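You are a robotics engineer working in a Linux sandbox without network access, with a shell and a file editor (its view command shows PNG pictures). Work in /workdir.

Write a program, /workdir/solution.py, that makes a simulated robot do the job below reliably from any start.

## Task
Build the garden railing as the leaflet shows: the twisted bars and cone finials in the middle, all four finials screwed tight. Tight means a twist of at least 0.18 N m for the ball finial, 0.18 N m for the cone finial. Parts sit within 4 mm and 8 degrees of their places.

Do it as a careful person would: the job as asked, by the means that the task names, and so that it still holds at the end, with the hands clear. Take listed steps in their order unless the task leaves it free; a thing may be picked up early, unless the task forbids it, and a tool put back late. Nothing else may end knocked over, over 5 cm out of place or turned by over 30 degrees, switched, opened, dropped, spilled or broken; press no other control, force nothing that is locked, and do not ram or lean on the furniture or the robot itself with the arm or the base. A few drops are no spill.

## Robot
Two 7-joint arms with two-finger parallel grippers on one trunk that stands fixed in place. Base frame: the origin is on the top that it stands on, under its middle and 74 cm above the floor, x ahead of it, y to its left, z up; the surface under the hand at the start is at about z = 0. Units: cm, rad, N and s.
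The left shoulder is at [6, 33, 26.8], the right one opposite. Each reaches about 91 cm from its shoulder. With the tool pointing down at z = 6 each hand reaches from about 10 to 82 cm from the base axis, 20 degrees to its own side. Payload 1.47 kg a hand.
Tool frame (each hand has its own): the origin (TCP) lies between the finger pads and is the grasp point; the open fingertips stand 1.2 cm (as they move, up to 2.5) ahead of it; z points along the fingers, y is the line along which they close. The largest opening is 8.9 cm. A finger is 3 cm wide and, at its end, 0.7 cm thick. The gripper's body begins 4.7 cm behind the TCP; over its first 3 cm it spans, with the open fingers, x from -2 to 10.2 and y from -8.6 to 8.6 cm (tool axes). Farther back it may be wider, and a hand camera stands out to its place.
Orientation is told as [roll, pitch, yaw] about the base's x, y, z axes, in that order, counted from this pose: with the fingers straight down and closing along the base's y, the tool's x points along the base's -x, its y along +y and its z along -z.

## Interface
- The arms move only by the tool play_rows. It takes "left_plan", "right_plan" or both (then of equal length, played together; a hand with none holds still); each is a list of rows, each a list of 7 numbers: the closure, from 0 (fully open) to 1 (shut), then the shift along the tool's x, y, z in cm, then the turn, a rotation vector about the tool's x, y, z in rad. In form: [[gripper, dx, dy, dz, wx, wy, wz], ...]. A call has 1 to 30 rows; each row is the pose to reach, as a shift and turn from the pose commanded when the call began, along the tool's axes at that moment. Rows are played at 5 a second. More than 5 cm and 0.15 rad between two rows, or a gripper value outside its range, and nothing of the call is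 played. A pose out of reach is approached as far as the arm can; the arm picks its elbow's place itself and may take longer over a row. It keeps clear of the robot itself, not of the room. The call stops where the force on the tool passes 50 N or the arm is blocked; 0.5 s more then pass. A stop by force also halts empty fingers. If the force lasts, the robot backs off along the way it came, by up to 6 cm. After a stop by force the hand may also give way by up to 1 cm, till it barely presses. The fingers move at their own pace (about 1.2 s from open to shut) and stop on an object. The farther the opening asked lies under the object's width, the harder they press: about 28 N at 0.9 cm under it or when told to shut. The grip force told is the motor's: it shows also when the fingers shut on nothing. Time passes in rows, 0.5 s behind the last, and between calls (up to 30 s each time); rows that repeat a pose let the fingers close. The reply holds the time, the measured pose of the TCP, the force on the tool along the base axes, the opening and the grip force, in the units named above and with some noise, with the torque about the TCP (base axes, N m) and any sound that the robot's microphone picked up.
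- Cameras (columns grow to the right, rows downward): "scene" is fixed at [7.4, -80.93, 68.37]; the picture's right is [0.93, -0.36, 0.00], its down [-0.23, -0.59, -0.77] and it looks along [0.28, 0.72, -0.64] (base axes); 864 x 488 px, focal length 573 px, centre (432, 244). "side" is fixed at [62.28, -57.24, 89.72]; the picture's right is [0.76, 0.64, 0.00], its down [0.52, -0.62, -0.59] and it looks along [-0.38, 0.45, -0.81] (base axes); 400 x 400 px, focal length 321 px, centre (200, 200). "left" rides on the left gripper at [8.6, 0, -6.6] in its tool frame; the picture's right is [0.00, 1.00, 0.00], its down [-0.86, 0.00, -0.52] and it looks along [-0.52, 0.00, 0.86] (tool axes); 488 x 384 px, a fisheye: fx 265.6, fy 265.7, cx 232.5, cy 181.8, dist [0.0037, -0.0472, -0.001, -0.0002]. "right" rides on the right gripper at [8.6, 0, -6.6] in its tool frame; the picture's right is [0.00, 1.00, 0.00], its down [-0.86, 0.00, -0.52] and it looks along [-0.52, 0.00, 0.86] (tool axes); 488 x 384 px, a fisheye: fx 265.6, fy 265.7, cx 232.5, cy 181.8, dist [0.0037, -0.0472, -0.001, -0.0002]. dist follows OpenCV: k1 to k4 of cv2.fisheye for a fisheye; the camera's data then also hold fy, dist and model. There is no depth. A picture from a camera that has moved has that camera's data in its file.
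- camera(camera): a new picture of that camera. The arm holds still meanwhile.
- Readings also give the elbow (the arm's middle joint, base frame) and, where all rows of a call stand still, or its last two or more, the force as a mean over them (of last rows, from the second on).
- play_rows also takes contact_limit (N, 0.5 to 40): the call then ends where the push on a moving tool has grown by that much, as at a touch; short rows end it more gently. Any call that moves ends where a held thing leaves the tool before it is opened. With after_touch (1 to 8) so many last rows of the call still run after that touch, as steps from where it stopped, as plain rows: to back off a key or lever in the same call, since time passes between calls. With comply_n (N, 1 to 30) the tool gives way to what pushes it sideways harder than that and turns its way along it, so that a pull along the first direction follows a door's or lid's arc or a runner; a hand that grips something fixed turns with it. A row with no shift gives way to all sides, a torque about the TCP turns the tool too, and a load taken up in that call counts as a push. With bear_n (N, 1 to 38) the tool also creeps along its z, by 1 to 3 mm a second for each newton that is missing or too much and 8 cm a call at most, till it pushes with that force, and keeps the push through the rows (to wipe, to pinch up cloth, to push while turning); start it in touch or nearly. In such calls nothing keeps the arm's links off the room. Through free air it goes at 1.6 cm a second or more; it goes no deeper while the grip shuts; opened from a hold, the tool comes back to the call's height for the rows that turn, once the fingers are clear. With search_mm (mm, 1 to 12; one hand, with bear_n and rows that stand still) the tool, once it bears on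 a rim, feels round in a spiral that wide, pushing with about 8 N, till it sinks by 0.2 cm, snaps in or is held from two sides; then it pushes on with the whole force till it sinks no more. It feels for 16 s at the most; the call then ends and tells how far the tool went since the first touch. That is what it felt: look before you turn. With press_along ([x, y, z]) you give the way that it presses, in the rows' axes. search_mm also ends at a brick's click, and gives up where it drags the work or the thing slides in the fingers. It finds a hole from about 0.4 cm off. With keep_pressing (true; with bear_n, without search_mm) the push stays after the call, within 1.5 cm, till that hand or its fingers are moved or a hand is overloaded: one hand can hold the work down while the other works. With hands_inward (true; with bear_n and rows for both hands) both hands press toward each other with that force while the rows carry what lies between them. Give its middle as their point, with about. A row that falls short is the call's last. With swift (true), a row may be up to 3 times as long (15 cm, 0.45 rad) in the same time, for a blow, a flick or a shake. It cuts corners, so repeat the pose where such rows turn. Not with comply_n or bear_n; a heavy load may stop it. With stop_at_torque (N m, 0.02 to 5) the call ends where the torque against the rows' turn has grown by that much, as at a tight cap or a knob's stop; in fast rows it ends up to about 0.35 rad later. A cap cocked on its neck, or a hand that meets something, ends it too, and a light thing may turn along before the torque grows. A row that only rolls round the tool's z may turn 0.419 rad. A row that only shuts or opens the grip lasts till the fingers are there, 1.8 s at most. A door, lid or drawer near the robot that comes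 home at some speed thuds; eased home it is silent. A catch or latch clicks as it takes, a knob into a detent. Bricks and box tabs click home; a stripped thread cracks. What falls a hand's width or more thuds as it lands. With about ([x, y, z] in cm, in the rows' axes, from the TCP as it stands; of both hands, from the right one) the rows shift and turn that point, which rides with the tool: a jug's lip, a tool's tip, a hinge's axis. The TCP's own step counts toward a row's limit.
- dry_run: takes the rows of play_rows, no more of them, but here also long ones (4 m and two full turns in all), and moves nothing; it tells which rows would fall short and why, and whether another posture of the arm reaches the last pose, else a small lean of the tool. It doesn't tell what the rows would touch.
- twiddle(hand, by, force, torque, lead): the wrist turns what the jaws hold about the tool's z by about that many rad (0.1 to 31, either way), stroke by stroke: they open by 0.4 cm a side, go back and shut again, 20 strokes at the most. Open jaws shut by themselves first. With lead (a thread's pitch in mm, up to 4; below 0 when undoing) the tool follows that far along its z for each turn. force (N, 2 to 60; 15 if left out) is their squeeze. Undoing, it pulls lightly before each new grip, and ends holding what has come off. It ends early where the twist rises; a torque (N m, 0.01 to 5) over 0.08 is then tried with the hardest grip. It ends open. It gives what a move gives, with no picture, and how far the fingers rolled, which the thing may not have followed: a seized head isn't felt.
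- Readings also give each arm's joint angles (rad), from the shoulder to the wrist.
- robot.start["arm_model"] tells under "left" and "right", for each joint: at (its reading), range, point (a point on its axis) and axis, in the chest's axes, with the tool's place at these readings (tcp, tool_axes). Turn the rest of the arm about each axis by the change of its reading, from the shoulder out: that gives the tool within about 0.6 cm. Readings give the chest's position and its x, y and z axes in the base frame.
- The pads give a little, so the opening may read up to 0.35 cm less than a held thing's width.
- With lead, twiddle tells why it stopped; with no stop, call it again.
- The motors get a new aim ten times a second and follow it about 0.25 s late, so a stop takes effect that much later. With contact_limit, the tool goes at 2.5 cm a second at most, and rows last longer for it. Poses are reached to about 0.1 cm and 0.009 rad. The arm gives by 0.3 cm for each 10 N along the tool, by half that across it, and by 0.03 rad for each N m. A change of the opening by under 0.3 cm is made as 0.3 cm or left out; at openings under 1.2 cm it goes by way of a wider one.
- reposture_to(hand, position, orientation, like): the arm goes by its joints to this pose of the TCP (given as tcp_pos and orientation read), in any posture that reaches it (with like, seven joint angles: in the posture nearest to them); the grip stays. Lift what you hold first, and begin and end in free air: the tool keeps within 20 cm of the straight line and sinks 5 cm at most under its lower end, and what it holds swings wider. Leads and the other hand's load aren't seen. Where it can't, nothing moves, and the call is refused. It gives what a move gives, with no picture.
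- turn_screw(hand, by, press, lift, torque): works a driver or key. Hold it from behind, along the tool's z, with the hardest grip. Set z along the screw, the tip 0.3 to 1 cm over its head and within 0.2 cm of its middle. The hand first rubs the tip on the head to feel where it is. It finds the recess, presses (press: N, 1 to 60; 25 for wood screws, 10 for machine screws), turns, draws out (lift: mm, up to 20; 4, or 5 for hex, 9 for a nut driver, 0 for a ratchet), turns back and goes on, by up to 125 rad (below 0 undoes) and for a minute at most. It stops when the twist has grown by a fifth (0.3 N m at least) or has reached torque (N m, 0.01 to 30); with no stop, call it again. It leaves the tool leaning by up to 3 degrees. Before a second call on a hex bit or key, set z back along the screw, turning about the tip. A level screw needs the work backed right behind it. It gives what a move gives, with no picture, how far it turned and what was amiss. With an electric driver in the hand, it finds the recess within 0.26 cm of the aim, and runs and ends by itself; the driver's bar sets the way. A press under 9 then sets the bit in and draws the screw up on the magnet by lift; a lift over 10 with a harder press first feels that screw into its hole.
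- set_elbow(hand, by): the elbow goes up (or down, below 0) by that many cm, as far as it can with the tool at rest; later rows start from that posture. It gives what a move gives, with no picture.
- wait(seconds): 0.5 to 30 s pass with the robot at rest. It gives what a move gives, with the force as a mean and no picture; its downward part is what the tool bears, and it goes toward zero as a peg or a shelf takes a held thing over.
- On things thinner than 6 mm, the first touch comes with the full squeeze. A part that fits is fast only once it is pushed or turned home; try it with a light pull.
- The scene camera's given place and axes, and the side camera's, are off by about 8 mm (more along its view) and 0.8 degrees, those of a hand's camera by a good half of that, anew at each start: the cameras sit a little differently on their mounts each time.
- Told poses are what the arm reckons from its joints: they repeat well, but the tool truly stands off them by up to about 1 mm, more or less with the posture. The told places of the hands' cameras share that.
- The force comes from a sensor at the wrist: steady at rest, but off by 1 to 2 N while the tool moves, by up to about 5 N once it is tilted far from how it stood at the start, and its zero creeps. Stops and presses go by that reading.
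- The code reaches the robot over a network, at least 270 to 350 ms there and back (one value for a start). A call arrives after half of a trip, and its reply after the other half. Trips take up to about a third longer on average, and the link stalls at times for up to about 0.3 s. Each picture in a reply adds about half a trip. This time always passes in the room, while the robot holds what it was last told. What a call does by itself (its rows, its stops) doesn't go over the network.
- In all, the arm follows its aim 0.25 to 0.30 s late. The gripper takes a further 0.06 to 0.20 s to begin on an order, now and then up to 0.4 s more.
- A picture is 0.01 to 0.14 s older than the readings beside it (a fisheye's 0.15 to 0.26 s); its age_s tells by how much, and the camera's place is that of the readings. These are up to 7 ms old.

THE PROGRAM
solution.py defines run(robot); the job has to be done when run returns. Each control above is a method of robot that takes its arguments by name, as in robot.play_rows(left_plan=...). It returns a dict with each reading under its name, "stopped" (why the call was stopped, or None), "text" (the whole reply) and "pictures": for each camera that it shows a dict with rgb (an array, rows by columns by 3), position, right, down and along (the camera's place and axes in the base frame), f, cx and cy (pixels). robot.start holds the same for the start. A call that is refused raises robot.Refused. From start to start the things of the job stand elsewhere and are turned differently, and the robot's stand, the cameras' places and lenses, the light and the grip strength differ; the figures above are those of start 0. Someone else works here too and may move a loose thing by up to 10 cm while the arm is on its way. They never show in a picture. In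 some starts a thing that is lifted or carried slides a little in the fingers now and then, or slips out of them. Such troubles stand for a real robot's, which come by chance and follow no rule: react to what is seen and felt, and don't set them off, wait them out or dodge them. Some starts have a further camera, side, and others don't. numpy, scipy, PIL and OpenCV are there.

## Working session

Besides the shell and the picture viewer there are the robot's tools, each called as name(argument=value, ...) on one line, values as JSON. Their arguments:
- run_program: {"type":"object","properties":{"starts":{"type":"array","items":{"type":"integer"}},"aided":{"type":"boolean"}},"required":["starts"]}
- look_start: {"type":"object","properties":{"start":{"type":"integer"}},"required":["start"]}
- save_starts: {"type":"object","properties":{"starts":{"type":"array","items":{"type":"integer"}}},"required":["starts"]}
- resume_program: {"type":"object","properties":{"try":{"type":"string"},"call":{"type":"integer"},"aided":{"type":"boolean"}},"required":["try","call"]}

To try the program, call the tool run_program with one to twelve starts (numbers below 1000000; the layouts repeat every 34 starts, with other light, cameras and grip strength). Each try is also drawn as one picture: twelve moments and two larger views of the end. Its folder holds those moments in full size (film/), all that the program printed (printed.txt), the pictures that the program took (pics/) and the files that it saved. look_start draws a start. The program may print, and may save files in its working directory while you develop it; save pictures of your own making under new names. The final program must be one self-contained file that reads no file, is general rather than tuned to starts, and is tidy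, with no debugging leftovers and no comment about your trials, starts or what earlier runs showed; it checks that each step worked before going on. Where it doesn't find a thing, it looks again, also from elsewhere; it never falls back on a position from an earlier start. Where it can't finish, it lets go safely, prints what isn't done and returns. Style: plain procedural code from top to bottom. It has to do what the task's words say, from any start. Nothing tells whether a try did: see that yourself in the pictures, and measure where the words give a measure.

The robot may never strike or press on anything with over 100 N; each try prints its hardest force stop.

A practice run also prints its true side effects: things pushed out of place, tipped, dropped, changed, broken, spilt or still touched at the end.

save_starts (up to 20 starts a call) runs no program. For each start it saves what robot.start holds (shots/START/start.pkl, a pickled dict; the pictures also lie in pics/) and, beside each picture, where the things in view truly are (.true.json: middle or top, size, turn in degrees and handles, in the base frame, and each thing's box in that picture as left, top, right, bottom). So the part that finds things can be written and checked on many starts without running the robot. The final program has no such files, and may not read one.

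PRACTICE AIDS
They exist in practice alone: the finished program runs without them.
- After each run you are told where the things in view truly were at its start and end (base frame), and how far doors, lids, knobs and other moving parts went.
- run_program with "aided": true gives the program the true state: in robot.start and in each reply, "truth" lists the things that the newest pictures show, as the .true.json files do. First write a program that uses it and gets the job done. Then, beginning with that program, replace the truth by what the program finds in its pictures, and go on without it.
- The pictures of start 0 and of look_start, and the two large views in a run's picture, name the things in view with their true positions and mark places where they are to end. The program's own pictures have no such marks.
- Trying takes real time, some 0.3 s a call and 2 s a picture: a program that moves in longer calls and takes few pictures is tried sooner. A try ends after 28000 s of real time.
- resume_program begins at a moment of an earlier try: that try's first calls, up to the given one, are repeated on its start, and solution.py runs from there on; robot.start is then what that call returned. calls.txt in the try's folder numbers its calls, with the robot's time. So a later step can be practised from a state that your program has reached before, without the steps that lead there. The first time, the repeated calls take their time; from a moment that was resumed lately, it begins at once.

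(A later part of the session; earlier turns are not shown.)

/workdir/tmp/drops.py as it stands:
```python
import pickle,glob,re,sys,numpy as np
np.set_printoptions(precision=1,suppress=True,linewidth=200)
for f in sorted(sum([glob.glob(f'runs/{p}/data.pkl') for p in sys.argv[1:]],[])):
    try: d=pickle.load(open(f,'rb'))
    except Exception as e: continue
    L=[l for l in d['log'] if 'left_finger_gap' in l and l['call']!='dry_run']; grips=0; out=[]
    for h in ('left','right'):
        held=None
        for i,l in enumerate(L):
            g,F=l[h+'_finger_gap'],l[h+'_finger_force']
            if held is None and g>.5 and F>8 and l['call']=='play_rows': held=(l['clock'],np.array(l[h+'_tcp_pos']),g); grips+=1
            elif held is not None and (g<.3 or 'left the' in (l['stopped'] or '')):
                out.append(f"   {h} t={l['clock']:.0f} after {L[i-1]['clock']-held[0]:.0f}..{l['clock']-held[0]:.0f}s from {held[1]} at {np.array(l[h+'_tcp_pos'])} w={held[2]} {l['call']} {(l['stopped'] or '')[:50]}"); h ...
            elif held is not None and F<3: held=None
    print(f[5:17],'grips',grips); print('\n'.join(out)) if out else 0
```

run_program(starts=[260,261,262,263,264,265,266,267,268,269], aided=true)

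```text
start 260: the program ran to its end; ended at 3366 s after 1368 calls; force stops 0; side effects: none; picture: runs/020_start260/film.png
truly, at the start (base frame, cm): foot rail middle [25.6, -18.3, 2.3], turned -95.0 degrees; plain bar middle [38.5, 20.4, 10.3], turned -79.0 degrees; copper knuckle middle [24.7, -38.9, 1.5], turned 10.0 degrees; twisted bar middle [37.6, 25.3, 10.3], turned -79.0 degrees; copper knuckle middle [2.7, -22.2, 1.5], turned 35.0 degrees; twisted bar middle [39.5, 15.4, 10.3], turned -79.0 degrees; copper knuckle middle [33.1, -47.8, 1.5], turned -95.0 degrees; plain bar middle [40.4, 10.5, 10.3], turned -79.0 degrees; copper knuckle middle [20.9, -52.7, 1.5], turned 57.0 degrees; straight rail middle [38.9, -42.1, 1.6], turned -92.0 degrees; scrolled rail middle [50.4, -30.8, 1.6], turned -89.0 degrees; ball finial middle [14.1, 8.3, 2.0], turned -78.0 degrees; cone finial middle [16.1, 22.8, 1.2], turned -68.0 degrees; cone finial middle [25.3, 5.0, 1.2], turned 142.0 degrees; ball finial middle [14.9, 16.1, 1.2], turned -52.0 degrees; rail rest middle [42.1, -42.2, 0.6], turned -92.0 degrees
truly, at the end (base frame, cm): foot rail middle [25.6, -18.3, 2.3], turned -95.0 degrees; plain bar middle [26.6, -6.4, 10.7], turned 173.0 degrees; copper knuckle middle [25.9, -14.3, 17.0], turned 156.0 degrees; twisted bar middle [25.2, -22.3, 10.7], turned -7.0 degrees; copper knuckle middle [26.6, -6.3, 17.0], turned 25.0 degrees; twisted bar middle [25.9, -14.3, 10.7], turned 173.0 degrees; copper knuckle middle [24.5, -30.3, 17.0], turned -10.0 degrees; plain bar middle [24.5, -30.3, 10.7], turned -7.0 degrees; copper knuckle middle [25.2, -22.3, 17.0], turned -158.0 degrees; straight rail middle [25.6, -18.3, 15.1], turned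 85.0 degrees; scrolled rail middle [25.6, -18.3, 20.1], turned 85.0 degrees; ball finial middle [24.5, -30.2, 21.3], turned 72.0 degrees; cone finial middle [25.9, -14.3, 22.0], turned -31.0 degrees; cone finial middle [25.2, -22.3, 22.0], turned -50.0 degrees; ball finial middle [26.6, -6.4, 21.3], turned 31.0 degrees
the twisted bar does not go in; looking again
the part has left the fingers; looking again
the cone finial has left the fingers; looking again
the part has left the fingers; looking again
The railing is built and all four finials are tight.
real time 3273 cpu 213 MB 217

start 261: the program ran to its end; ended at 2472 s after 894 calls; force stops 0; side effects: none; picture: runs/020_start261/film.png
truly, at the start (base frame, cm): foot rail middle [31.6, -17.4, 2.3], turned -5.0 degrees; plain bar middle [42.2, 12.1, 10.3], turned -118.0 degrees; copper knuckle middle [52.0, -32.1, 1.5], turned 39.0 degrees; twisted bar middle [44.6, 16.6, 10.3], turned -118.0 degrees; copper knuckle middle [30.8, -55.6, 1.5], turned -102.0 degrees; twisted bar middle [39.9, 7.7, 10.3], turned -118.0 degrees; copper knuckle middle [30.9, -32.6, 1.5], turned 47.0 degrees; plain bar middle [37.5, 3.3, 10.3], turned -118.0 degrees; copper knuckle middle [5.0, -44.0, 1.5], turned 62.0 degrees; straight rail middle [39.0, -42.8, 1.6], turned -97.0 degrees; scrolled rail middle [45.4, -43.6, 2.8], turned -97.0 degrees; ball finial middle [27.2, 8.2, 1.2], turned -35.0 degrees; cone finial middle [18.7, 26.9, 1.2], turned -98.0 degrees; cone finial middle [19.7, -0.7, 1.2], turned 43.0 degrees; ball finial middle [14.2, 10.7, 1.2], turned -109.0 degrees; bar block middle [41.1, 9.9, 2.0], turned -118.0 degrees
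truly, at the end (base frame, cm): foot rail middle [31.6, -17.4, 2.3], turned -5.0 degrees; plain bar middle [43.5, -18.4, 10.7], turned 82.0 degrees; copper knuckle middle [35.6, -17.7, 17.0], turned -116.0 degrees; twisted bar middle [35.6, -17.7, 10.7], turned -97.0 degrees; copper knuckle middle [43.5, -18.5, 17.0], turned -168.0 degrees; twisted bar middle [27.6, -17.0, 10.7], turned -97.0 degrees; copper knuckle middle [27.7, -17.0, 17.0], turned -49.0 degrees; plain bar middle [19.6, -16.3, 10.7], turned -8.0 degrees; copper knuckle middle [19.6, -16.3, 17.0], turned 117.0 degrees; straight rail middle [31.5, -17.3, 15.1], turned -5.0 degrees; scrolled rail middle [31.5, -17.3, 20.1], turned 175.0 degrees; ball finial middle [43.5, -18.4, 21.3], turned -39.0 degrees; cone finial middle [27.6, -17.0, 22.0], turned 125.0 degrees; cone finial middle [35.6, -17.7, 22.0], turned 127.0 degrees; ball finial middle [19.6, -16.3, 21.3], turned 145.0 degrees
The railing is built and all four finials are tight.
real time 2662 cpu 152 MB 231

start 262: the program crashed; ended at 122 s after 50 calls; force stops 0; side effects: none; picture: runs/020_start262/film.png
truly, at the start (base frame, cm): foot rail middle [30.0, -10.0, 2.3], turned 178.0 degrees; plain bar middle [35.4, 13.3, 10.3], turned -73.0 degrees; copper knuckle middle [25.8, -65.1, 1.5], turned -156.0 degrees; twisted bar middle [33.9, 18.1, 10.3], turned -73.0 degrees; copper knuckle middle [18.0, -27.1, 1.5], turned -108.0 degrees; twisted bar middle [36.8, 8.5, 10.3], turned -73.0 degrees; copper knuckle middle [25.0, -21.5, 1.5], turned -113.0 degrees; plain bar middle [38.3, 3.7, 10.3], turned -73.0 degrees; copper knuckle middle [12.3, -52.2, 1.5], turned -14.0 degrees; straight rail middle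 [36.9, -46.6, 1.6], turned -95.0 degrees; scrolled rail middle [43.3, -47.1, 2.8], turned -95.0 degrees; ball finial middle [15.9, 1.7, 1.2], turned 151.0 degrees; cone finial middle [7.2, 13.3, 1.2], turned 144.0 degrees; cone finial middle [13.4, 7.9, 2.8], turned -105.0 degrees; ball finial middle [16.1, 16.9, 2.0], turned -64.0 degrees; bar block middle [36.1, 10.9, 2.0], turned -73.0 degrees
truly, at the end (base frame, cm): foot rail middle [30.0, -10.0, 2.3], turned 178.0 degrees; plain bar middle [35.4, 13.3, 10.3], turned -73.0 degrees; copper knuckle middle [25.8, -65.1, 1.5], turned -156.0 degrees; twisted bar middle [33.9, 18.1, 10.3], turned -73.0 degrees; copper knuckle middle [18.0, -27.1, 1.5], turned -108.0 degrees; twisted bar middle [36.8, 8.5, 10.3], turned -73.0 degrees; copper knuckle middle [25.0, -21.5, 1.5], turned -113.0 degrees; plain bar middle [38.3, 3.7, 10.3], turned -73.0 degrees; copper knuckle middle [12.3, -52.2, 1.5], turned -14.0 degrees; straight rail middle [36.9, -46.6, 1.6], turned -95.0 degrees; scrolled rail middle [43.3, -47.1, 2.8], turned -95.0 degrees; ball finial middle [15.9, 1.7, 1.2], turned 151.0 degrees; cone finial middle [7.2, 13.3, 1.2], turned 144.0 degrees; cone finial middle [13.4, 7.9, 2.8], turned -105.0 degrees; ball finial middle [16.1, 16.9, 2.0], turned -64.0 degrees; railing leaflet middle [59.6, -20.0, 13.3], turned -87.0 degrees
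real time 210 cpu 31 MB 190
Traceback (most recent call last):
  File "solution.py", line 2526, in run
    get_bearings()
    ~~~~~~~~~~~~^^
  File "solution.py", line 2511, in get_bearings
    return first_survey()
  File "solution.py", line 1608, in first_survey
    find_block(views)
    ~~~~~~~~~~^^^^^^^
  File "solution.py", line 1378, in find_block
    frame, score = match(charter(views), TEMPLATES["block"])
                   ~~~~~^^^^^^^^^^^^^^^^^^^^^^^^^^^^^^^^^^^^
  File "solution.py", line 1051, in match
    score = sum(cv2.filter2D(chart(*key), -1, kernel, borderType=cv2.BORDER_CONSTANT) for key, kernel in kernels.items())
  File "solution.py", line 1051, in <genexpr>
    score = sum(cv2.filter2D(chart(*key), -1, kernel, borderType=cv2.BORDER_CONSTANT) for key, kernel in kernels.items())
                             ~~~~~^^^^^^
  File "solution.py", line 1028, in chart
    seen, total = seen + weight, total + weight * sample(view["tints"][layer], pixels)
                                                         ~~~~^^^^^^^^^
KeyError: 'tints'

start 263: the program ran to its end; ended at 2504 s after 939 calls; force stops 0; side effects: none; picture: runs/020_start263/film.png
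truly, at the start (base frame, cm): foot rail middle [26.6, 24.1, 2.3], turned -87.0 degrees; plain bar middle [47.2, 49.9, 10.3], turned -76.0 degrees; copper knuckle middle [4.0, 7.8, 1.5], turned -122.0 degrees; twisted bar middle [46.0, 54.8, 10.3], turned -76.0 degrees; copper knuckle middle [23.3, -16.7, 1.5], turned -135.0 degrees; twisted bar middle [48.4, 45.1, 10.3], turned -76.0 degrees; copper knuckle middle [31.8, -16.2, 1.5], turned 96.0 degrees; plain bar middle [49.6, 40.2, 10.3], turned -76.0 degrees; copper knuckle middle [13.3, 2.0, 1.5], turned -26.0 degrees; straight rail middle [39.8, 5.6, 1.6], turned -90.0 degrees; scrolled rail middle [50.4, 11.6, 2.0], turned -77.0 degrees; ball finial middle [11.9, 48.9, 2.0], turned -94.0 degrees; cone finial middle [32.7, 53.7, 2.8], turned -73.0 degrees; cone finial middle [27.5, 49.1, 2.8], turned -73.0 degrees; ball finial middle [22.6, 49.0, 2.0], turned -93.0 degrees; rail rest middle [43.0, 5.6, 0.6], turned -90.0 degrees
truly, at the end (base frame, cm): foot rail middle [26.6, 24.1, 2.3], turned -87.0 degrees; plain bar middle [25.9, 36.1, 10.7], turned -179.0 degrees; copper knuckle middle [25.9, 36.0, 17.0], turned -89.0 degrees; twisted bar middle [26.8, 20.1, 10.7], turned -178.0 degrees; copper knuckle middle [26.8, 20.1, 17.0], turned 138.0 degrees; twisted bar middle [26.4, 28.1, 10.7], turned 1.0 degrees; copper knuckle middle [27.2, 12.1, 17.0], turned -13.0 degrees; plain bar middle [27.2, 12.1, 10.7], turned 1.0 degrees; copper knuckle middle [26.4, 28.1, 17.0], turned 68.0 degrees; straight rail middle [26.5, 24.1, 15.1], turned -87.0 degrees; scrolled rail middle [26.5, 24.1, 20.1], turned 93.0 degrees; ball finial middle [25.9, 36.1, 21.3], turned 31.0 degrees; cone finial middle [26.8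, 20.1, 22.0], turned -126.0 degrees; cone finial middle [26.3, 28.1, 22.0], turned 53.0 degrees; ball finial middle [27.2, 12.1, 21.3], turned 100.0 degrees
the part has left the fingers; looking again
The railing is built and all four finials are tight.
real time 2542 cpu 164 MB 233

start 264: the program ran to its end; ended at 2595 s after 962 calls; force stops 0; side effects: none; picture: runs/020_start264/film.png
truly, at the start (base frame, cm): foot rail middle [28.2, -6.4, 2.3], turned 172.0 degrees; plain bar middle [37.4, 23.1, 10.3], turned -87.0 degrees; copper knuckle middle [15.7, -43.5, 1.5], turned -138.0 degrees; twisted bar middle [37.1, 28.1, 10.3], turned -87.0 degrees; copper knuckle middle [36.4, -61.6, 1.5], turned 161.0 degrees; twisted bar middle [37.6, 18.1, 10.3], turned -87.0 degrees; copper knuckle middle [28.7, -28.1, 1.5], turned 105.0 degrees; plain bar middle [37.9, 13.1, 10.3], turned -87.0 degrees; copper knuckle middle [26.7, -40.6, 1.5], turned -116.0 degrees; straight rail middle [42.1, -38.6, 1.6], turned -78.0 degrees; scrolled rail middle [48.4, -37.2, 2.8], turned -78.0 degrees; ball finial middle [29.6, 8.9, 2.0], turned -90.0 degrees; cone finial middle [19.0, 32.1, 2.8], turned -102.0 degrees; cone finial middle [22.9, 6.9, 1.2], turned 7.0 degrees; ball finial middle [27.7, 24.0, 1.2], turned 134.0 degrees; bar block middle [37.5, 20.6, 2.0], turned -87.0 degrees
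truly, at the end (base frame, cm): foot rail middle [28.2, -6.4, 2.3], turned 172.0 degrees; plain bar middle [16.3, -4.7, 10.7], turned 79.0 degrees; copper knuckle middle [16.3, -4.7, 17.0], turned -86.0 degrees; twisted bar middle [32.1, -7.0, 10.7], turned -100.0 degrees; copper knuckle middle [40.0, -8.1, 17.0], turned -27.0 degrees; twisted bar middle [24.2, -5.8, 10.7], turned 79.0 degrees; copper knuckle middle [32.1, -7.0, 17.0], turned -114.0 degrees; plain bar middle [40.0, -8.1, 10.7], turned -101.0 degrees; copper knuckle middle [24.2, -5.9, 17.0], turned -94.0 degrees; straight rail middle [28.1, -6.4, 15.1], turned -8.0 degrees; scrolled rail middle [28.1, -6.4, 20.1], turned -8.0 degrees; ball finial middle [40.0, -8.1, 21.3], turned -132.0 degrees; cone finial middle [24.2, -5.8, 22.0], turned 69.0 degrees; cone finial middle [32.1, -7.0, 22.0], turned 32.0 degrees; ball finial middle [16.3, -4.7, 21.3], turned -16.0 degrees
the scrolled rail has left the fingers; looking again
the ball finial is not where it was; looking again
The railing is built and all four finials are tight.
real time 2623 cpu 190 MB 277

start 265: the program ran to its end; ended at 3129 s after 1219 calls; force stops 0; side effects: none; picture: runs/020_start265/film.png
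truly, at the start (base frame, cm): foot rail middle [19.6, -12.2, 2.3], turned -92.0 degrees; plain bar middle [44.8, 22.3, 10.3], turned -85.0 degrees; copper knuckle middle [25.8, -48.8, 1.5], turned -19.0 degrees; twisted bar middle [44.4, 27.2, 10.3], turned -85.0 degrees; copper knuckle middle [20.0, -61.5, 1.5], turned 128.0 degrees; twisted bar middle [45.3, 17.3, 10.3], turned -85.0 degrees; copper knuckle middle [20.3, -43.0, 1.5], turned -81.0 degrees; plain bar middle [45.7, 12.3, 10.3], turned -85.0 degrees; copper knuckle middle [47.6, -39.4, 1.5], turned 82.0 degrees; straight rail middle [37.1, -23.7, 1.6], turned -108.0 degrees; scrolled rail middle [47.0, -12.2, 2.4], turned 79.0 degrees; ball finial middle [13.6, 10.6, 2.0], turned -121.0 degrees; cone finial middle [27.6, 34.4, 2.8], turned -64.0 degrees; cone finial middle [29.1, 13.8, 1.2], turned -27.0 degrees; ball finial middle [31.8, 22.5, 2.0], turned -65.0 degrees; bar block middle [45.1, 19.8, 2.0], turned -85.0 degrees
truly, at the end (base frame, cm): foot rail middle [19.6, -12.3, 2.3], turned -92.0 degrees; plain bar middle [20.1, -0.3, 10.7], turned 175.0 degrees; copper knuckle middle [19.8, -8.3, 17.0], turned -20.0 degrees; twisted bar middle [19.7, -8.3, 10.7], turned 175.0 degrees; copper knuckle middle [19.4, -16.3, 17.0], turned -83.0 degrees; twisted bar middle [19.4, -16.3, 10.7], turned -5.0 degrees; copper knuckle middle [20.1, -0.3, 17.0], turned 40.0 degrees; plain bar middle [19.1, -24.3, 10.7], turned 85.0 degrees; copper knuckle middle [19.1, -24.3, 17.0], turned 139.0 degrees; straight rail middle [19.7, -12.3, 15.1], turned -92.0 degrees; scrolled rail middle [19.6, -12.3, 20.1], turned 87.0 degrees; ball finial middle [20.1, -0.3, 21.3], turned 173.0 degrees; cone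 finial middle [19.4, -16.3, 22.0], turned -60.0 degrees; cone finial middle [19.8, -8.3, 22.0], turned 117.0 degrees; ball finial middle [19.1, -24.3, 21.3], turned 77.0 degrees
the part has left the fingers; looking again
the scrolled rail is not where it was; looking again
the part has left the fingers; looking again
the cone finial has left the fingers; looking again
The railing is built and all four finials are tight.
real time 3045 cpu 158 MB 250

start 266: the program ran to its end; ended at 2720 s after 997 calls; force stops 0; side effects: none; picture: runs/020_start266/film.png
truly, at the start (base frame, cm): foot rail middle [34.8, 2.6, 2.3], turned 175.0 degrees; plain bar middle [42.0, 34.5, 10.3], turned -60.0 degrees; copper knuckle middle [10.5, 0.4, 1.5], turned -85.0 degrees; twisted bar middle [39.5, 38.8, 10.3], turned -60.0 degrees; copper knuckle middle [17.9, -39.0, 1.5], turned -37.0 degrees; twisted bar middle [44.6, 30.2, 10.3], turned -60.0 degrees; copper knuckle middle [22.5, -33.5, 1.5], turned 39.0 degrees; plain bar middle [47.1, 25.9, 10.3], turned -60.0 degrees; copper knuckle middle [27.3, -18.8, 1.5], turned -134.0 degrees; straight rail middle [36.1, -27.9, 1.6], turned -92.0 degrees; scrolled rail middle [45.1, -28.9, 2.4], turned -107.0 degrees; ball finial middle [14.3, 25.0, 2.0], turned -61.0 degrees; cone finial middle [28.4, 34.5, 1.2], turned -19.0 degrees; cone finial middle [20.4, 21.6, 1.2], turned -127.0 degrees; ball finial middle [26.4, 41.4, 2.0], turned -128.0 degrees; bar block middle [43.3, 32.4, 2.0], turned -60.0 degrees
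truly, at the end (base frame, cm): foot rail middle [34.8, 2.6, 2.3], turned 175.0 degrees; plain bar middle [22.8, 3.7, 10.7], turned -97.0 degrees; copper knuckle middle [38.8, 2.3, 17.0], turned -60.0 degrees; twisted bar middle [38.8, 2.3, 10.7], turned -97.0 degrees; copper knuckle middle [30.7, 3.0, 17.0], turned 168.0 degrees; twisted bar middle [30.8, 3.0, 10.7], turned -97.0 degrees; copper knuckle middle [22.8, 3.7, 17.0], turned -137.0 degrees; plain bar middle [46.7, 1.6, 10.7], turned 83.0 degrees; copper knuckle middle [46.7, 1.6, 17.0], turned 40.0 degrees; straight rail middle [34.7, 2.7, 15.1], turned 175.0 degrees; scrolled rail middle [34.7, 2.7, 20.1], turned 175.0 degrees; ball finial middle [22.8, 3.7, 21.3], turned 20.0 degrees; cone finial middle [30.8, 3.0, 22.0], turned 122.0 degrees; cone finial middle [38.8, 2.3, 22.0], turned -84.0 degrees; ball finial middle [46.7, 1.6, 21.3], turned 79.0 degrees
the knuckle is not where it was; looking again
The railing is built and all four finials are tight.
real time 2763 cpu 206 MB 271

start 267: the program ran to its end; ended at 2642 s after 1012 calls; force stops 0; side effects: none; picture: runs/020_start267/film.png
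truly, at the start (base frame, cm): foot rail middle [28.5, -17.0, 2.3], turned -90.0 degrees; plain bar middle [34.8, 19.4, 10.3], turned -93.0 degrees; copper knuckle middle [45.5, -21.0, 1.5], turned 65.0 degrees; twisted bar middle [35.0, 24.4, 10.3], turned -93.0 degrees; copper knuckle middle [23.3, -57.2, 1.5], turned -122.0 degrees; twisted bar middle [34.5, 14.4, 10.3], turned -93.0 degrees; copper knuckle middle [15.5, -9.5, 1.5], turned 151.0 degrees; plain bar middle [34.2, 9.4, 10.3], turned -93.0 degrees; copper knuckle middle [26.7, -66.9, 1.5], turned -103.0 degrees; straight rail middle [42.1, -39.5, 1.6], turned -95.0 degrees; scrolled rail middle [48.5, -42.0, 2.8], turned 91.0 degrees; ball finial middle [11.0, 2.3, 2.0], turned -75.0 degrees; cone finial middle [12.6, 24.8, 2.8], turned -91.0 degrees; cone finial middle [23.4, 3.0, 1.2], turned 116.0 degrees; ball finial middle [26.0, 11.9, 2.0], turned -88.0 degrees; rail rest middle [45.2, -39.7, 0.6], turned -95.0 degrees
truly, at the end (base frame, cm): foot rail middle [28.5, -17.0, 2.3], turned -90.0 degrees; plain bar middle [28.5, -29.0, 10.7], turned 178.0 degrees; copper knuckle middle [28.5, -21.0, 17.0], turned 64.0 degrees; twisted bar middle [28.5, -21.0, 10.7], turned 178.0 degrees; copper knuckle middle [28.5, -13.0, 17.0], turned -63.0 degrees; twisted bar middle [28.5, -13.0, 10.7], turned -2.0 degrees; copper knuckle middle [28.5, -5.1, 17.0], turned -115.0 degrees; plain bar middle [28.5, -5.0, 10.7], turned 178.0 degrees; copper knuckle middle [28.5, -29.0, 17.0], turned -44.0 degrees; straight rail middle [28.5, -17.0, 15.1], turned -90.0 degrees; scrolled rail middle [28.5, -17.0, 20.1], turned 90.0 degrees; ball finial middle [28.5, -5.0, 21.3], turned -71.0 degrees; cone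 finial middle [28.5, -13.0, 22.0], turned -89.0 degrees; cone finial middle [28.5, -21.0, 22.0], turned -79.0 degrees; ball finial middle [28.5, -29.0, 21.3], turned 140.0 degrees
the part has left the fingers; looking again
the part has left the fingers; looking again
the part has left the fingers; looking again
The railing is built and all four finials are tight.
real time 2722 cpu 180 MB 271

start 268: the program ran to its end; ended at 3971 s after 1678 calls; force stops 0; side effects: none; picture: runs/020_start268/film.png
truly, at the start (base frame, cm): foot rail middle [23.5, -12.0, 2.3], turned -90.0 degrees; plain bar middle [40.9, 21.6, 10.3], turned -119.0 degrees; copper knuckle middle [1.6, -54.8, 1.5], turned -104.0 degrees; twisted bar middle [43.4, 25.9, 10.3], turned -119.0 degrees; copper knuckle middle [19.7, -44.5, 1.5], turned -19.0 degrees; twisted bar middle [38.4, 17.2, 10.3], turned -119.0 degrees; copper knuckle middle [19.9, -35.8, 1.5], turned -11.0 degrees; plain bar middle [36.0, 12.9, 10.3], turned -119.0 degrees; copper knuckle middle [8.9, -18.9, 1.5], turned -50.0 degrees; straight rail middle [39.6, -34.3, 1.6], turned -86.0 degrees; scrolled rail middle [46.2, -27.8, 2.8], turned 95.0 degrees; ball finial middle [37.9, -13.5, 1.2], turned 19.0 degrees; cone finial middle [22.8, 30.7, 1.2], turned -1.0 degrees; cone finial middle [22.3, 9.2, 1.2], turned 37.0 degrees; ball finial middle [22.4, 19.4, 1.2], turned 29.0 degrees; bar block middle [39.7, 19.4, 2.0], turned -119.0 degrees
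truly, at the end (base frame, cm): foot rail middle [23.5, -12.0, 2.3], turned -90.0 degrees; plain bar middle [23.5, 0.0, 10.7], turned 177.0 degrees; copper knuckle middle [23.5, -24.0, 17.0], turned 76.0 degrees; twisted bar middle [23.5, -16.0, 10.7], turned 178.0 degrees; copper knuckle middle [23.5, -16.0, 17.0], turned 135.0 degrees; twisted bar middle [23.5, -8.0, 10.7], turned -2.0 degrees; copper knuckle middle [23.5, 0.0, 17.0], turned 77.0 degrees; plain bar middle [23.5, -24.0, 10.7], turned -92.0 degrees; copper knuckle middle [23.5, -7.9, 17.0], turned -49.0 degrees; straight rail middle [23.5, -12.1, 15.1], turned 90.0 degrees; scrolled rail middle [23.5, -12.0, 20.1], turned 90.0 degrees; ball finial middle [23.5, -24.0, 21.3], turned -124.0 degrees; cone finial middle [23.5, -8.0, 22.0], turned -175.0 degrees; cone finial middle [23.5, -16.0, 22.0], turned -28.0 degrees; ball finial middle [23.5, 0.0, 21.3], turned -142.0 degrees
The plain bar does not show in its seat; looking for it on the table.
there is no way for the plain bar; looking again
the plain bar has left the fingers; looking again
the plain bar does not go in; looking again
The railing is built and all four finials are tight.
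real time 3654 cpu 247 MB 283

start 269: the program ran to its end; ended at 2086 s after 815 calls; force stops 0; side effects: none; picture: runs/020_start269/film.png
truly, at the start (base frame, cm): foot rail middle [24.9, 8.5, 2.3], turned 4.0 degrees; plain bar middle [41.2, 32.4, 10.3], turned -79.0 degrees; copper knuckle middle [10.6, -17.0, 1.5], turned 113.0 degrees; twisted bar middle [40.2, 37.3, 10.3], turned -79.0 degrees; copper knuckle middle [12.5, -5.8, 1.5], turned -26.0 degrees; twisted bar middle [42.2, 27.5, 10.3], turned -79.0 degrees; copper knuckle middle [53.0, -23.6, 1.5], turned 113.0 degrees; plain bar middle [43.2, 22.6, 10.3], turned -79.0 degrees; copper knuckle middle [26.4, -40.5, 1.5], turned 111.0 degrees; straight rail middle [26.8, -17.9, 1.6], turned -112.0 degrees; scrolled rail middle [32.8, -20.3, 2.8], turned -112.0 degrees; ball finial middle [10.9, 23.8, 1.2], turned -111.0 degrees; cone finial middle [18.4, 39.6, 1.2], turned 164.0 degrees; cone finial middle [27.7, 25.7, 1.2], turned 5.0 degrees; ball finial middle [17.5, 32.5, 2.0], turned -78.0 degrees; bar block middle [41.7, 30.0, 2.0], turned -79.0 degrees
truly, at the end (base frame, cm): foot rail middle [24.9, 8.5, 2.3], turned 4.0 degrees; plain bar middle [36.9, 9.4, 10.7], turned -86.0 degrees; copper knuckle middle [36.9, 9.5, 17.0], turned -96.0 degrees; twisted bar middle [20.9, 8.2, 10.7], turned 92.0 degrees; copper knuckle middle [20.9, 8.2, 17.0], turned 128.0 degrees; twisted bar middle [28.9, 8.8, 10.7], turned 92.0 degrees; copper knuckle middle [12.9, 7.6, 17.0], turned 26.0 degrees; plain bar middle [13.0, 7.7, 10.7], turned -88.0 degrees; copper knuckle middle [28.8, 8.8, 17.0], turned -6.0 degrees; straight rail middle [25.0, 8.6, 15.1],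 turned -176.0 degrees; scrolled rail middle [24.9, 8.5, 20.1], turned 4.0 degrees; ball finial middle [10.9, 23.8, 1.2], turned -111.0 degrees; cone finial middle [20.9, 8.3, 22.0], turned 132.0 degrees; cone finial middle [28.9, 8.8, 22.0], turned 129.0 degrees; ball finial middle [13.0, 7.7, 21.3], turned 169.0 degrees
the knuckle is not where it was; looking again
Stopped: neither hand can get at the ball finial. Not done: ball finial.
real time 2196 cpu 172 MB 233
```

```bash
cd /workdir; grep -h "stroke\|twiddle" runs/020_start261/log.txt | cut -c1-330 | head -50; cat runs/020_start261/printed.txt | tail -5; ls runs/020_start261
```

```text
[1023 p93] twiddle [35.49, -17.81, 23.47] [0.014, 0.002, 1.566] F [0.5, -0.6, 0.1] gap 3.92 fingers rolled: 6.196 strokes: 4
[1056 p93] twiddle [35.51, -17.77, 23.34] [0.0, 0.0, 1.562] F [0.7, -0.8, 0.2] gap 3.87 fingers rolled: 6.196 strokes: 4
[1088 p93] twiddle [35.52, -17.72, 23.37] [0.007, 0.004, 1.566] F [0.5, -0.9, 0.1] gap 3.84 fingers rolled: 6.196 strokes: 4
[1120 p93] twiddle [35.58, -17.73, 23.43] [-0.011, 0.004, 1.564] F [0.7, -1.2, 0.2] gap 3.87 fingers rolled: 6.196 strokes: 4
[1152 p93] twiddle [35.56, -17.74, 23.24] [0.004, 0.002, 1.56] F [0.4, -0.9, 0.0] gap 3.92 fingers rolled: 6.196 strokes: 4
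[1184 p93] twiddle [35.55, -17.67, 23.38] [0.011, 0.0, 1.569] F [0.5, -1.2, 0.4] gap 3.92 fingers rolled: 6.196 strokes: 4
[1209 p93] twiddle [35.57, -17.9, 23.48] [0.0, -0.006, 1.632] F [0.3, -1.2, 0.3] gap 4.03 fingers rolled: 0.89 strokes: 3 stopped: it turns too hard, or the strokes slip, at about 0.35 N m
[1228 p94] stroke -0.05 0.02 [35.03, -17.92, 23.42] [0.004, -0.001, -2.948] F [-0.2, -0.5, 0.9] gap 2.64 stopped in row 3 (left hand): the torque grew by the amount asked; the commanded pose is now the measured one
[1233 p94] stroke -0.06 0.01 [35.01, -17.9, 23.42] [0.002, -0.002, -2.942] F [-0.1, -1.0, 0.8] gap 2.64 stopped in row 3 (left hand): the torque grew by the amount asked; the commanded pose is now the measured one
[1429 p107] twiddle [27.66, -17.02, 23.46] [0.01, 0.002, 1.564] F [0.1, -1.5, 0.6] gap 3.92 fingers rolled: 6.196 strokes: 4
[1481 p107] twiddle [27.6, -17.11, 23.26] [0.003, -0.012, -1.063] F [-0.1, -1.6, 0.5] gap 3.84 fingers rolled: 6.196 strokes: 8
[1516 p107] twiddle [27.64, -17.02, 23.38] [-0.002, -0.003, 1.562] F [0.0, -1.4, 0.2] gap 3.84 fingers rolled: 6.196 strokes: 4
[1548 p107] twiddle [27.61, -17.03, 23.46] [0.009, 0.0, 1.566] F [0.1, -1.5, 0.3] gap 3.87 fingers rolled: 6.196 strokes: 4
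[1580 p107] twiddle [27.6, -17.02, 23.44] [-0.001, -0.005, 1.56] F [-0.1, -1.4, 0.4] gap 3.92 fingers rolled: 6.196 strokes: 4
[1612 p107] twiddle [27.59, -17.05, 23.46] [-0.012, 0.0, 1.558] F [-0.2, -1.2, 0.2] gap 3.97 fingers rolled: 6.196 strokes: 4
[1636 p107] twiddle [27.6, -16.95, 23.46] [0.004, 0.003, 1.588] F [0.0, -1.2, 0.5] gap 4.03 fingers rolled: 0.942 strokes: 3 stopped: it turns too hard, or the strokes slip, at about 0.36 N m
[1656 p108] stroke -0.08 0.01 [28.22, -16.92, 23.42] [0.004, 0.0, -2.943] F [-0.1, -1.0, 0.5] gap 2.64 stopped in row 3 (left hand): the torque grew by the amount asked; the commanded pose is now the measured one
[1662 p108] stroke -0.04 0.01 [28.21, -16.91, 23.41] [0.004, 0.0, -2.934] F [-0.1, -1.2, 0.6] gap 2.59 stopped in row 3 (left hand): the torque grew by the amount asked; the commanded pose is now the measured one
[1823 p117] twiddle [43.41, -18.22, 24.31] [-0.026, 0.005, 1.587] F [-0.2, -1.0, 0.5] gap 3.92 fingers rolled: 6.196 strokes: 4
[1854 p117] twiddle [43.41, -18.4, 24.25] [-0.012, 0.002, 1.581] F [-0.1, -1.0, 0.1] gap 3.92 fingers rolled: 6.196 strokes: 4
[1887 p117] twiddle [43.57, -18.38, 24.24] [-0.007, -0.007, 1.585] F [-0.4, -1.3, 0.4] gap 3.92 fingers rolled: 6.196 strokes: 4
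[1919 p117] twiddle [43.52, -18.41, 24.23] [0.009, 0.002, 1.574] F [0.0, -1.0, 0.4] gap 3.87 fingers rolled: 6.196 strokes: 4
[1952 p117] twiddle [43.44, -18.39, 24.27] [0.003, -0.002, 1.588] F [-0.1, -1.2, 0.6] gap 3.87 fingers rolled: 6.196 strokes: 4
[1984 p117] twiddle [43.55, -18.3, 24.29] [0.007, -0.005, 1.584] F [0.0, -1.4, 0.6] gap 4.0 fingers rolled: 6.196 strokes: 4
[2018 p117] twiddle [43.57, -18.4, 24.25] [0.006, -0.002, 3.065] F [0.2, -1.2, 0.9] gap 4.0 fingers rolled: 1.571 strokes: 4 stopped: it turns too hard, or the strokes slip, at about 0.48 N m
[2042 p118] stroke -0.05 0.27 [42.97, -18.43, 23.93] [0.002, -0.002, 3.083] F [0.3, -1.3, 0.9] gap 2.56 stopped in row 15 (left hand): the torque grew by the amount asked; the commanded pose is now the measured one
[2051 p118] stroke 0.02 0.28 [42.97, -18.37, 23.88] [0.004, 0.002, 3.079] F [0.4, -1.5, 0.9] gap 2.56 stopped in row 15 (left hand): the torque grew by the amount asked; the commanded pose is now the measured one
[2254 p131] twiddle [19.69, -16.26, 24.35] [0.005, -0.002, 1.566] F [-0.3, -0.8, 1.2] gap 3.92 fingers rolled: 6.196 strokes: 3
[2283 p131] twiddle [19.64, -16.33, 24.38] [0.002, -0.004, 1.573] F [-0.6, -0.4, 0.7] gap 3.92 fingers rolled: 6.196 strokes: 3
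[2312 p131] twiddle [19.56, -16.28, 24.27] [0.0, 0.0, 1.571] F [-0.6, -0.8, 0.7] gap 3.92 fingers rolled: 6.196 strokes: 3
[2341 p131] twiddle [19.61, -16.32, 24.35] [0.005, 0.003, 1.571] F [-0.2, -0.7, 0.9] gap 3.97 fingers rolled: 6.196 strokes: 3
[2370 p131] twiddle [19.62, -16.33, 24.22] [0.004, -0.002, 1.565] F [-0.7, -0.5, 1.0] gap 3.87 fingers rolled: 6.196 strokes: 3
[2399 p131] twiddle [19.57, -16.36, 24.29] [0.007, -0.004, 1.571] F [-0.8, -0.6, 1.1] gap 3.92 fingers rolled: 6.196 strokes: 3
[2431 p131] twiddle [19.61, -16.3, 24.37] [-0.005, -0.003, -0.589] F [-0.4, -0.7, 0.8] gap 4.0 fingers rolled: 1.012 strokes: 3 stopped: it turns too hard, or the strokes slip, at about 0.40 N m
[2453 p132] stroke -0.06 0.19 [20.22, -16.24, 23.87] [0.004, 0.002, -3.126] F [0.2, -1.2, 1.0] gap 2.56 stopped in row 11 (right hand): the torque grew by the amount asked; the commanded pose is now the measured one
[2462 p132] stroke 0.03 0.19 [20.24, -16.22, 23.86] [0.002, 0.003, -3.126] F [-0.5, -1.0, 1.1] gap 2.53 stopped in row 11 (right hand): the torque grew by the amount asked; the commanded pose is now the measured one
The railing is built and all four finials are tight.
real time 2662 cpu 152 MB 231
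calls.txt
data.pkl
film
film.png
log.txt
pics
printed.txt
solution.py
```

```bash
cd /workdir; for s in 260 263 264 265 266 267 268 269; do echo == $s; grep -h "stroke" runs/020_start$s/log.txt | awk '{printf "%s/%s%s ", $4,$5, (index($0,"stopped")||index($0,"twist")||index($0,"torque"))?"*":""} END{print ""}'; done; python3 tmp/drops.py '020_*' | cut -c1-200
```

```text
== 260
[25.38,/-22.16, [25.2,/-22.22, [25.22,/-22.16, [25.28,/-22.31, [25.19,/-22.19, [25.28,/-22.24, [25.3,/-22.31,* 0.09/0.19* 0.07/0.20* [26.03,/-14.34, [25.91,/-14.34, [25.87,/-14.34, [25.94,/-14.34, [25.99,/-14.33, [25.9,/-14.35, [25.95,/-14.36,* -0.18/0.02* -0.13/0.00* [24.52,/-30.25, [24.51,/-30.18, [24.5,/-30.19, [24.51,/-30.21, [24.51,/-30.24, [24.53,/-30.18, [24.54,/-30.18,* -0.08/0.02* -0.09/0.01* [26.57,/-6.44, [26.6,/-6.43, [26.65,/-6.4, [26.65,/-6.41, [26.62,/-6.44, [26.62,/-6.36, [26.61,/-6.4,* -0.07/0.02* -0.07/0.03* 
== 263
[26.68,/20.21, [26.79,/20.23, [26.77,/20.11, [26.77,/20.15, [26.76,/20.21, [26.79,/20.23, [26.58,/20.08,* 0.01/0.01* -0.08/0.01* [26.44,/28.09, [26.48,/28.16, [26.51,/28.22, [26.46,/28.14, [26.39,/28.14, [26.47,/28.11, [26.36,/28.11,* -0.11/0.01* -0.14/0.00* [27.53,/12.19, [27.35,/12.22, [27.37,/12.16, [27.35,/12.15, [27.36,/12.12, [27.3,/12.12, [27.31,/12.17,* 0.02/0.19* -0.12/0.20* [25.98,/36.03, [25.93,/36.13, [25.86,/36.04, [25.94,/36.07, [25.89,/36.06, [25.97,/36.09, [25.96,/36.05,* -0.22/0.14* -0.05/0.13* 
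== 264
[32.0,/-7.07, [32.14,/-7.08, [32.13,/-7.07, [32.15,/-7.07, [32.14,/-7.04, [32.16,/-7.04, [32.14,/-7.06,* -0.13/0.02* 0.09/0.23* [24.22,/-5.85, [24.19,/-5.79, [24.22,/-5.81, [24.26,/-5.79, [24.29,/-5.8, [24.23,/-5.82, [24.19,/-5.84,* -0.16/0.02* -0.25/0.02* [39.95,/-8.0, [39.93,/-8.09, [39.99,/-8.0, [39.92,/-8.04, [39.95,/-8.03, [39.95,/-7.99, [39.96,/-8.04,* -0.08/0.01* -0.04/0.00* [16.23,/-4.59, [16.24,/-4.7, [16.21,/-4.7, [16.23,/-4.69, [16.23,/-4.66, [16.2,/-4.67, [16.15,/-4.58,* -0.17/0.01* -0.22/0.00* 
== 265
[19.43,/-16.2, [19.35,/-16.24, [19.41,/-16.14, [19.4,/-16.27, [19.35,/-16.21, [19.35,/-16.2, [19.41,/-16.23,* 0.02/0.01* -0.08/0.01* [19.67,/-8.2, [19.67,/-8.19, [19.7,/-8.19, [19.74,/-8.28, [19.7,/-8.26, [19.72,/-8.23, [19.7,/-8.25,* -0.17/0.01* -0.14/0.00* [19.03,/-24.15, [19.04,/-24.2, [19.04,/-24.2, [19.09,/-24.19, [19.07,/-24.2, [18.96,/-24.25, [19.03,/-24.2,* -0.17/0.01* -0.13/0.00* [20.11,/-0.42, [20.0,/-0.36, [20.06,/-0.22, [19.94,/-0.23, [20.08,/-0.26, [20.03,/-0.35, [20.04,/-0.27,* -0.05/0.07* -0.02/0.07* 
== 266
[38.71,/2.43, [38.75,/2.35, [38.7,/2.38, [38.63,/2.37, [38.71,/2.43, [38.77,/2.39, [38.7,/2.57,* -0.01/0.01* -0.08/0.01* [30.7,/2.95, [30.71,/3.04, [30.73,/3.04, [30.75,/3.0, [30.8,/2.98, [30.75,/2.99, [30.78,/3.02,* -0.16/0.02* -0.17/0.01* [46.6,/1.57, [46.59,/1.72, [46.7,/1.78, [46.71,/1.66, [46.71,/1.68, [46.69,/1.68, [46.73,/1.68,* 0.02/0.13* -0.04/0.13* [22.81,/3.72, [22.83,/3.69, [22.81,/3.71, [22.8,/3.62, [22.78,/3.59, [22.84,/3.65, [22.82,/3.64,* -0.11/0.01* -0.13/0.01* 
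== 267
[28.57,/-20.99, [28.52,/-20.99, [28.49,/-20.99, [28.62,/-20.99, [28.54,/-21.1, [28.51,/-20.99, [28.57,/-21.06,* 0.04/0.13* 0.09/0.13* [28.54,/-12.99, [28.49,/-13.03, [28.43,/-12.96, [28.46,/-12.98, [28.45,/-12.99, [28.54,/-13.0, [28.54,/-13.07,* -0.05/0.32* -0.20/0.03* [28.53,/-29.02, [28.5,/-28.98, [28.51,/-28.99, [28.49,/-28.98, [28.52,/-29.0, [28.51,/-28.98, [28.47,/-28.94,* -0.05/0.08* -0.05/0.09* [28.51,/-5.0, [28.5,/-5.03, [28.46,/-5.03, [28.45,/-5.01, [28.48,/-5.02, [28.49,/-5.04, [28.54,/-4.94,* -0.00/0.01* -0.03/0.00* 
== 268
[23.37,/-15.89, [23.45,/-15.93, [23.49,/-16.1, [23.42,/-16.0, [23.56,/-16.05, [23.5,/-15.98, [23.64,/-15.97,* -0.00/0.01* -0.03/0.01* [23.58,/-7.93, [23.49,/-7.96, [23.51,/-7.94, [23.45,/-8.02, [23.47,/-7.96, [23.46,/-7.94, [23.48,/-7.96,* -0.13/0.01* -0.09/0.01* [23.62,/-23.97, [23.55,/-23.97, [23.5,/-23.96, [23.65,/-23.94, [23.55,/-23.98, [23.59,/-23.9, [23.56,/-24.0,* -0.23/0.01* -0.25/0.01* [23.24,/-0.07, [23.45,/-0.03, [23.44,/0.08, [23.46,/-0.03, [23.47,/0.04, [23.49,/0.05, [23.56,/0.06,* -0.03/0.01* -0.04/0.00* 
== 269
[20.93,/8.3, [20.96,/8.29, [21.01,/8.24, [21.01,/8.28, [20.97,/8.32, [21.0,/8.33, [20.94,/8.23,* -0.02/0.01* -0.08/0.01* [28.93,/8.95, [28.9,/8.98, [28.99,/8.94, [28.95,/8.84, [28.94,/8.85, [28.89,/8.82, [28.92,/8.86,* -0.09/0.03* -0.11/0.02* [13.04,/7.58, [13.03,/7.79, [13.03,/7.71, [12.97,/7.67, [12.98,/7.78, [13.0,/7.68, [13.01,/7.69,* 0.11/0.00* -0.07/0.01* 
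020_start260 grips 31
   left t=1815 after 0..2s from [ 42.  -16.5   3.5] at [ 42.  -16.5   9.1] w=2.59 play_rows stopped in row 6 (left hand): the held thing left 
   right t=1619 after 2..5s from [25.2  4.8  3.1] at [28.3  2.4  7.6] w=2.67 reposture_to stopped (right hand): the held thing left the tool
   right t=2207 after 7..9s from [17.1 23.1  3.1] at [61.1 24.2 32.4] w=2.67 reposture_to stopped (right hand): the held thing left the tool
020_start261 grips 29
020_start262 grips 0
020_start263 grips 29
   left t=922 after 7..9s from [49.9 11.5  2.7] at [ 42.  -17.5   6.7] w=2.48 play_rows stopped in row 4 (left hand): the held thing left 
020_start264 grips 29
   right t=860 after 0..2s from [ 48.4 -37.2   3.2] at [ 48.5 -37.2   8.4] w=2.42 play_rows stopped in row 6 (right hand): the held thing left
020_start265 grips 29
   right t=1299 after 2..4s from [ 46.9 -12.2   2.9] at [ 38.1 -10.7  18.9] w=2.41 reposture_to stopped (right hand): the held thing left the tool
   right t=1907 after 7..10s from [42.3 -3.9  3. ] at [42.5 -4.8 11.6] w=2.66 reposture_to stopped (right hand): the held thing left the tool
   right t=2046 after 0..2s from [41.7 -3.7  3. ] at [41.7 -3.7  6.6] w=2.66 play_rows stopped in row 5 (right hand): the held thing left
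020_start266 grips 30
020_start267 grips 29
   left t=1120 after 6..8s from [ 42.8 -10.1   3.1] at [ 42.3 -12.1   6.8] w=2.69 reposture_to stopped (left hand): the held thing left the tool;
   right t=1037 after 2..4s from [ 42.1 -13.8   3.5] at [ 42.  -13.9  16. ] w=2.55 play_rows stopped in row 2 (right hand): the held thing left
   right t=1929 after 2..4s from [26.  12.1  4.4] at [26.1 12.  22.5] w=2.63 play_rows stopped in row 4 (right hand): the held thing left
020_start268 grips 34
   right t=803 after 34..37s from [40.9 21.6 15.5] at [ 21.  -23.2  24.7] w=1.2 play_rows stopped in row 2 (right hand): the held thing left
   right t=1125 after 0..2s from [ 35.5 -58.6   2.9] at [ 35.5 -58.5  11.1] w=1.2 play_rows stopped in row 9 (right hand): the held thing left
020_start269 grips 23
```

View /workdir/runs/020_start261/film.png

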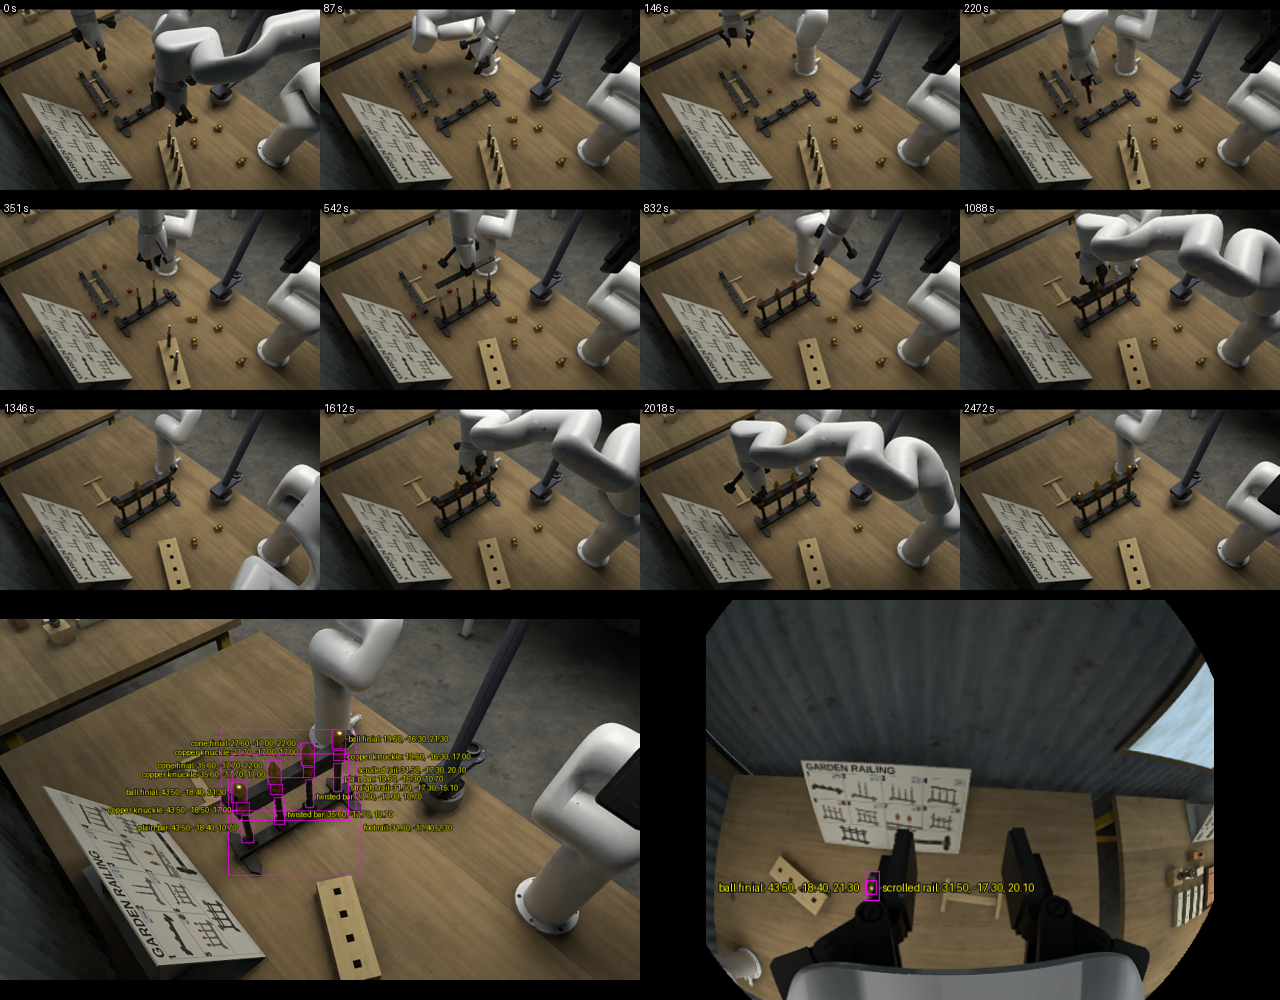

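```bash
cd /workdir; for s in 260 261 263 264 265 266 267 268 269; do echo == $s; python3 - <<E
import re
L=open('/workdir/runs/020_start$s/log.txt').read().split('\n')
out=[];last=None;st=[];tw=None
for l in L:
    m=re.search(r'TRUE (\w+) finial \[.*?\] \[(.*?)\] (\S+) (\S+)',l)
    if 'twiddle' in l and 'stopped' in l: tw=re.search(r'rolled: (\S+).*about (\S+)',l); tw=tw.groups() if tw else l[-80:]
    if m:
        if st: out.append(f"{m[1]} tw{tw} {last}->{m[3]} z{m[2]} {st}"); st=[]
        last=m[3]
    k=re.search(r'\] stroke (\S+) (\S+)',l)
    if k: st.append(k[2])
print('\n'.join(out))
E
done
```

```text
== 260
cone tw('1.466', '0.36') -50.0->-51.0 z19.3, 24.8 ['0.19', '0.20']
cone tw('1.536', '0.36') -32.0->-32.0 z19.3, 24.8 ['0.02', '0.00']
ball tw('1.885', '0.36') 72.0->72.0 z19.3, 23.2 ['0.02', '0.01']
ball tw('1.99', '0.35') 31.0->31.0 z19.3, 23.2 ['0.02', '0.03']
== 261
cone tw('0.89', '0.35') 128.0->126.0 z19.3, 24.8 ['0.02', '0.01']
cone tw('0.942', '0.36') 127.0->124.0 z19.3, 24.8 ['0.01', '0.01']
ball tw('1.571', '0.48') -38.0->-39.0 z19.3, 23.2 ['0.27', '0.28']
ball tw('1.012', '0.40') 146.0->145.0 z19.3, 23.2 ['0.19', '0.19']
== 263
cone tw('0.873', '0.44') -126.0->-127.0 z19.3, 24.8 ['0.01', '0.01']
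cone tw('0.925', '0.38') 52.0->52.0 z19.3, 24.8 ['0.01', '0.00']
ball tw('1.588', '0.52') 100.0->100.0 z19.3, 23.2 ['0.19', '0.20']
ball tw('1.169', '0.44') 31.0->31.0 z19.3, 23.2 ['0.14', '0.13']
== 264
cone tw('0.925', '0.35') 32.0->31.0 z19.3, 24.8 ['0.02', '0.23']
cone tw('1.047', '0.47') 69.0->69.0 z19.3, 24.8 ['0.02', '0.02']
ball tw('1.379', '0.49') -131.0->-132.0 z19.3, 23.2 ['0.01', '0.00']
ball tw('1.274', '0.53') -16.0->-16.0 z19.3, 23.2 ['0.01', '0.00']
== 265
cone tw('0.785', '0.39') -60.0->-60.0 z19.3, 24.8 ['0.01', '0.01']
cone tw('0.942', '0.42') 117.0->116.0 z19.3, 24.8 ['0.01', '0.00']
ball tw('0.925', '0.45') 77.0->77.0 z19.3, 23.2 ['0.01', '0.00']
ball tw('1.518', '0.52') 173.0->173.0 z19.3, 23.2 ['0.07', '0.07']
== 266
cone tw('0.873', '0.40') -85.0->-85.0 z19.3, 24.8 ['0.01', '0.01']
cone tw('1.047', '0.38') 121.0->121.0 z19.3, 24.8 ['0.02', '0.01']
ball tw('1.169', '0.41') 78.0->78.0 z19.3, 23.2 ['0.13', '0.13']
ball tw('2.478', '0.51') 20.0->20.0 z19.3, 23.2 ['0.01', '0.01']
== 267
cone tw('0.96', '0.39') -79.0->-79.0 z19.3, 24.8 ['0.13', '0.13']
cone tw('1.309', '0.39') -90.0->-90.0 z19.3, 24.8 ['0.32', '0.03']
ball tw('1.606', '0.44') 140.0->140.0 z19.3, 23.2 ['0.08', '0.09']
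ball tw('1.396', '0.36') -69.0->-71.0 z19.3, 23.2 ['0.01', '0.00']
== 268
cone tw('0.925', '0.50') -29.0->-29.0 z19.3, 24.8 ['0.01', '0.01']
cone tw('0.942', '0.37') -174.0->-176.0 z19.3, 24.8 ['0.01', '0.01']
ball tw('1.588', '0.56') -125.0->-125.0 z19.3, 23.2 ['0.01', '0.01']
ball tw('1.396', '0.46') -141.0->-142.0 z19.3, 23.2 ['0.01', '0.00']
== 269
cone tw('0.995', '0.41') 132.0->131.0 z19.3, 24.8 ['0.01', '0.01']
cone tw('1.047', '0.40') 129.0->129.0 z19.3, 24.8 ['0.03', '0.02']
ball tw('1.344', '0.43') 170.0->169.0 z19.3, 23.2 ['0.00', '0.01']
```

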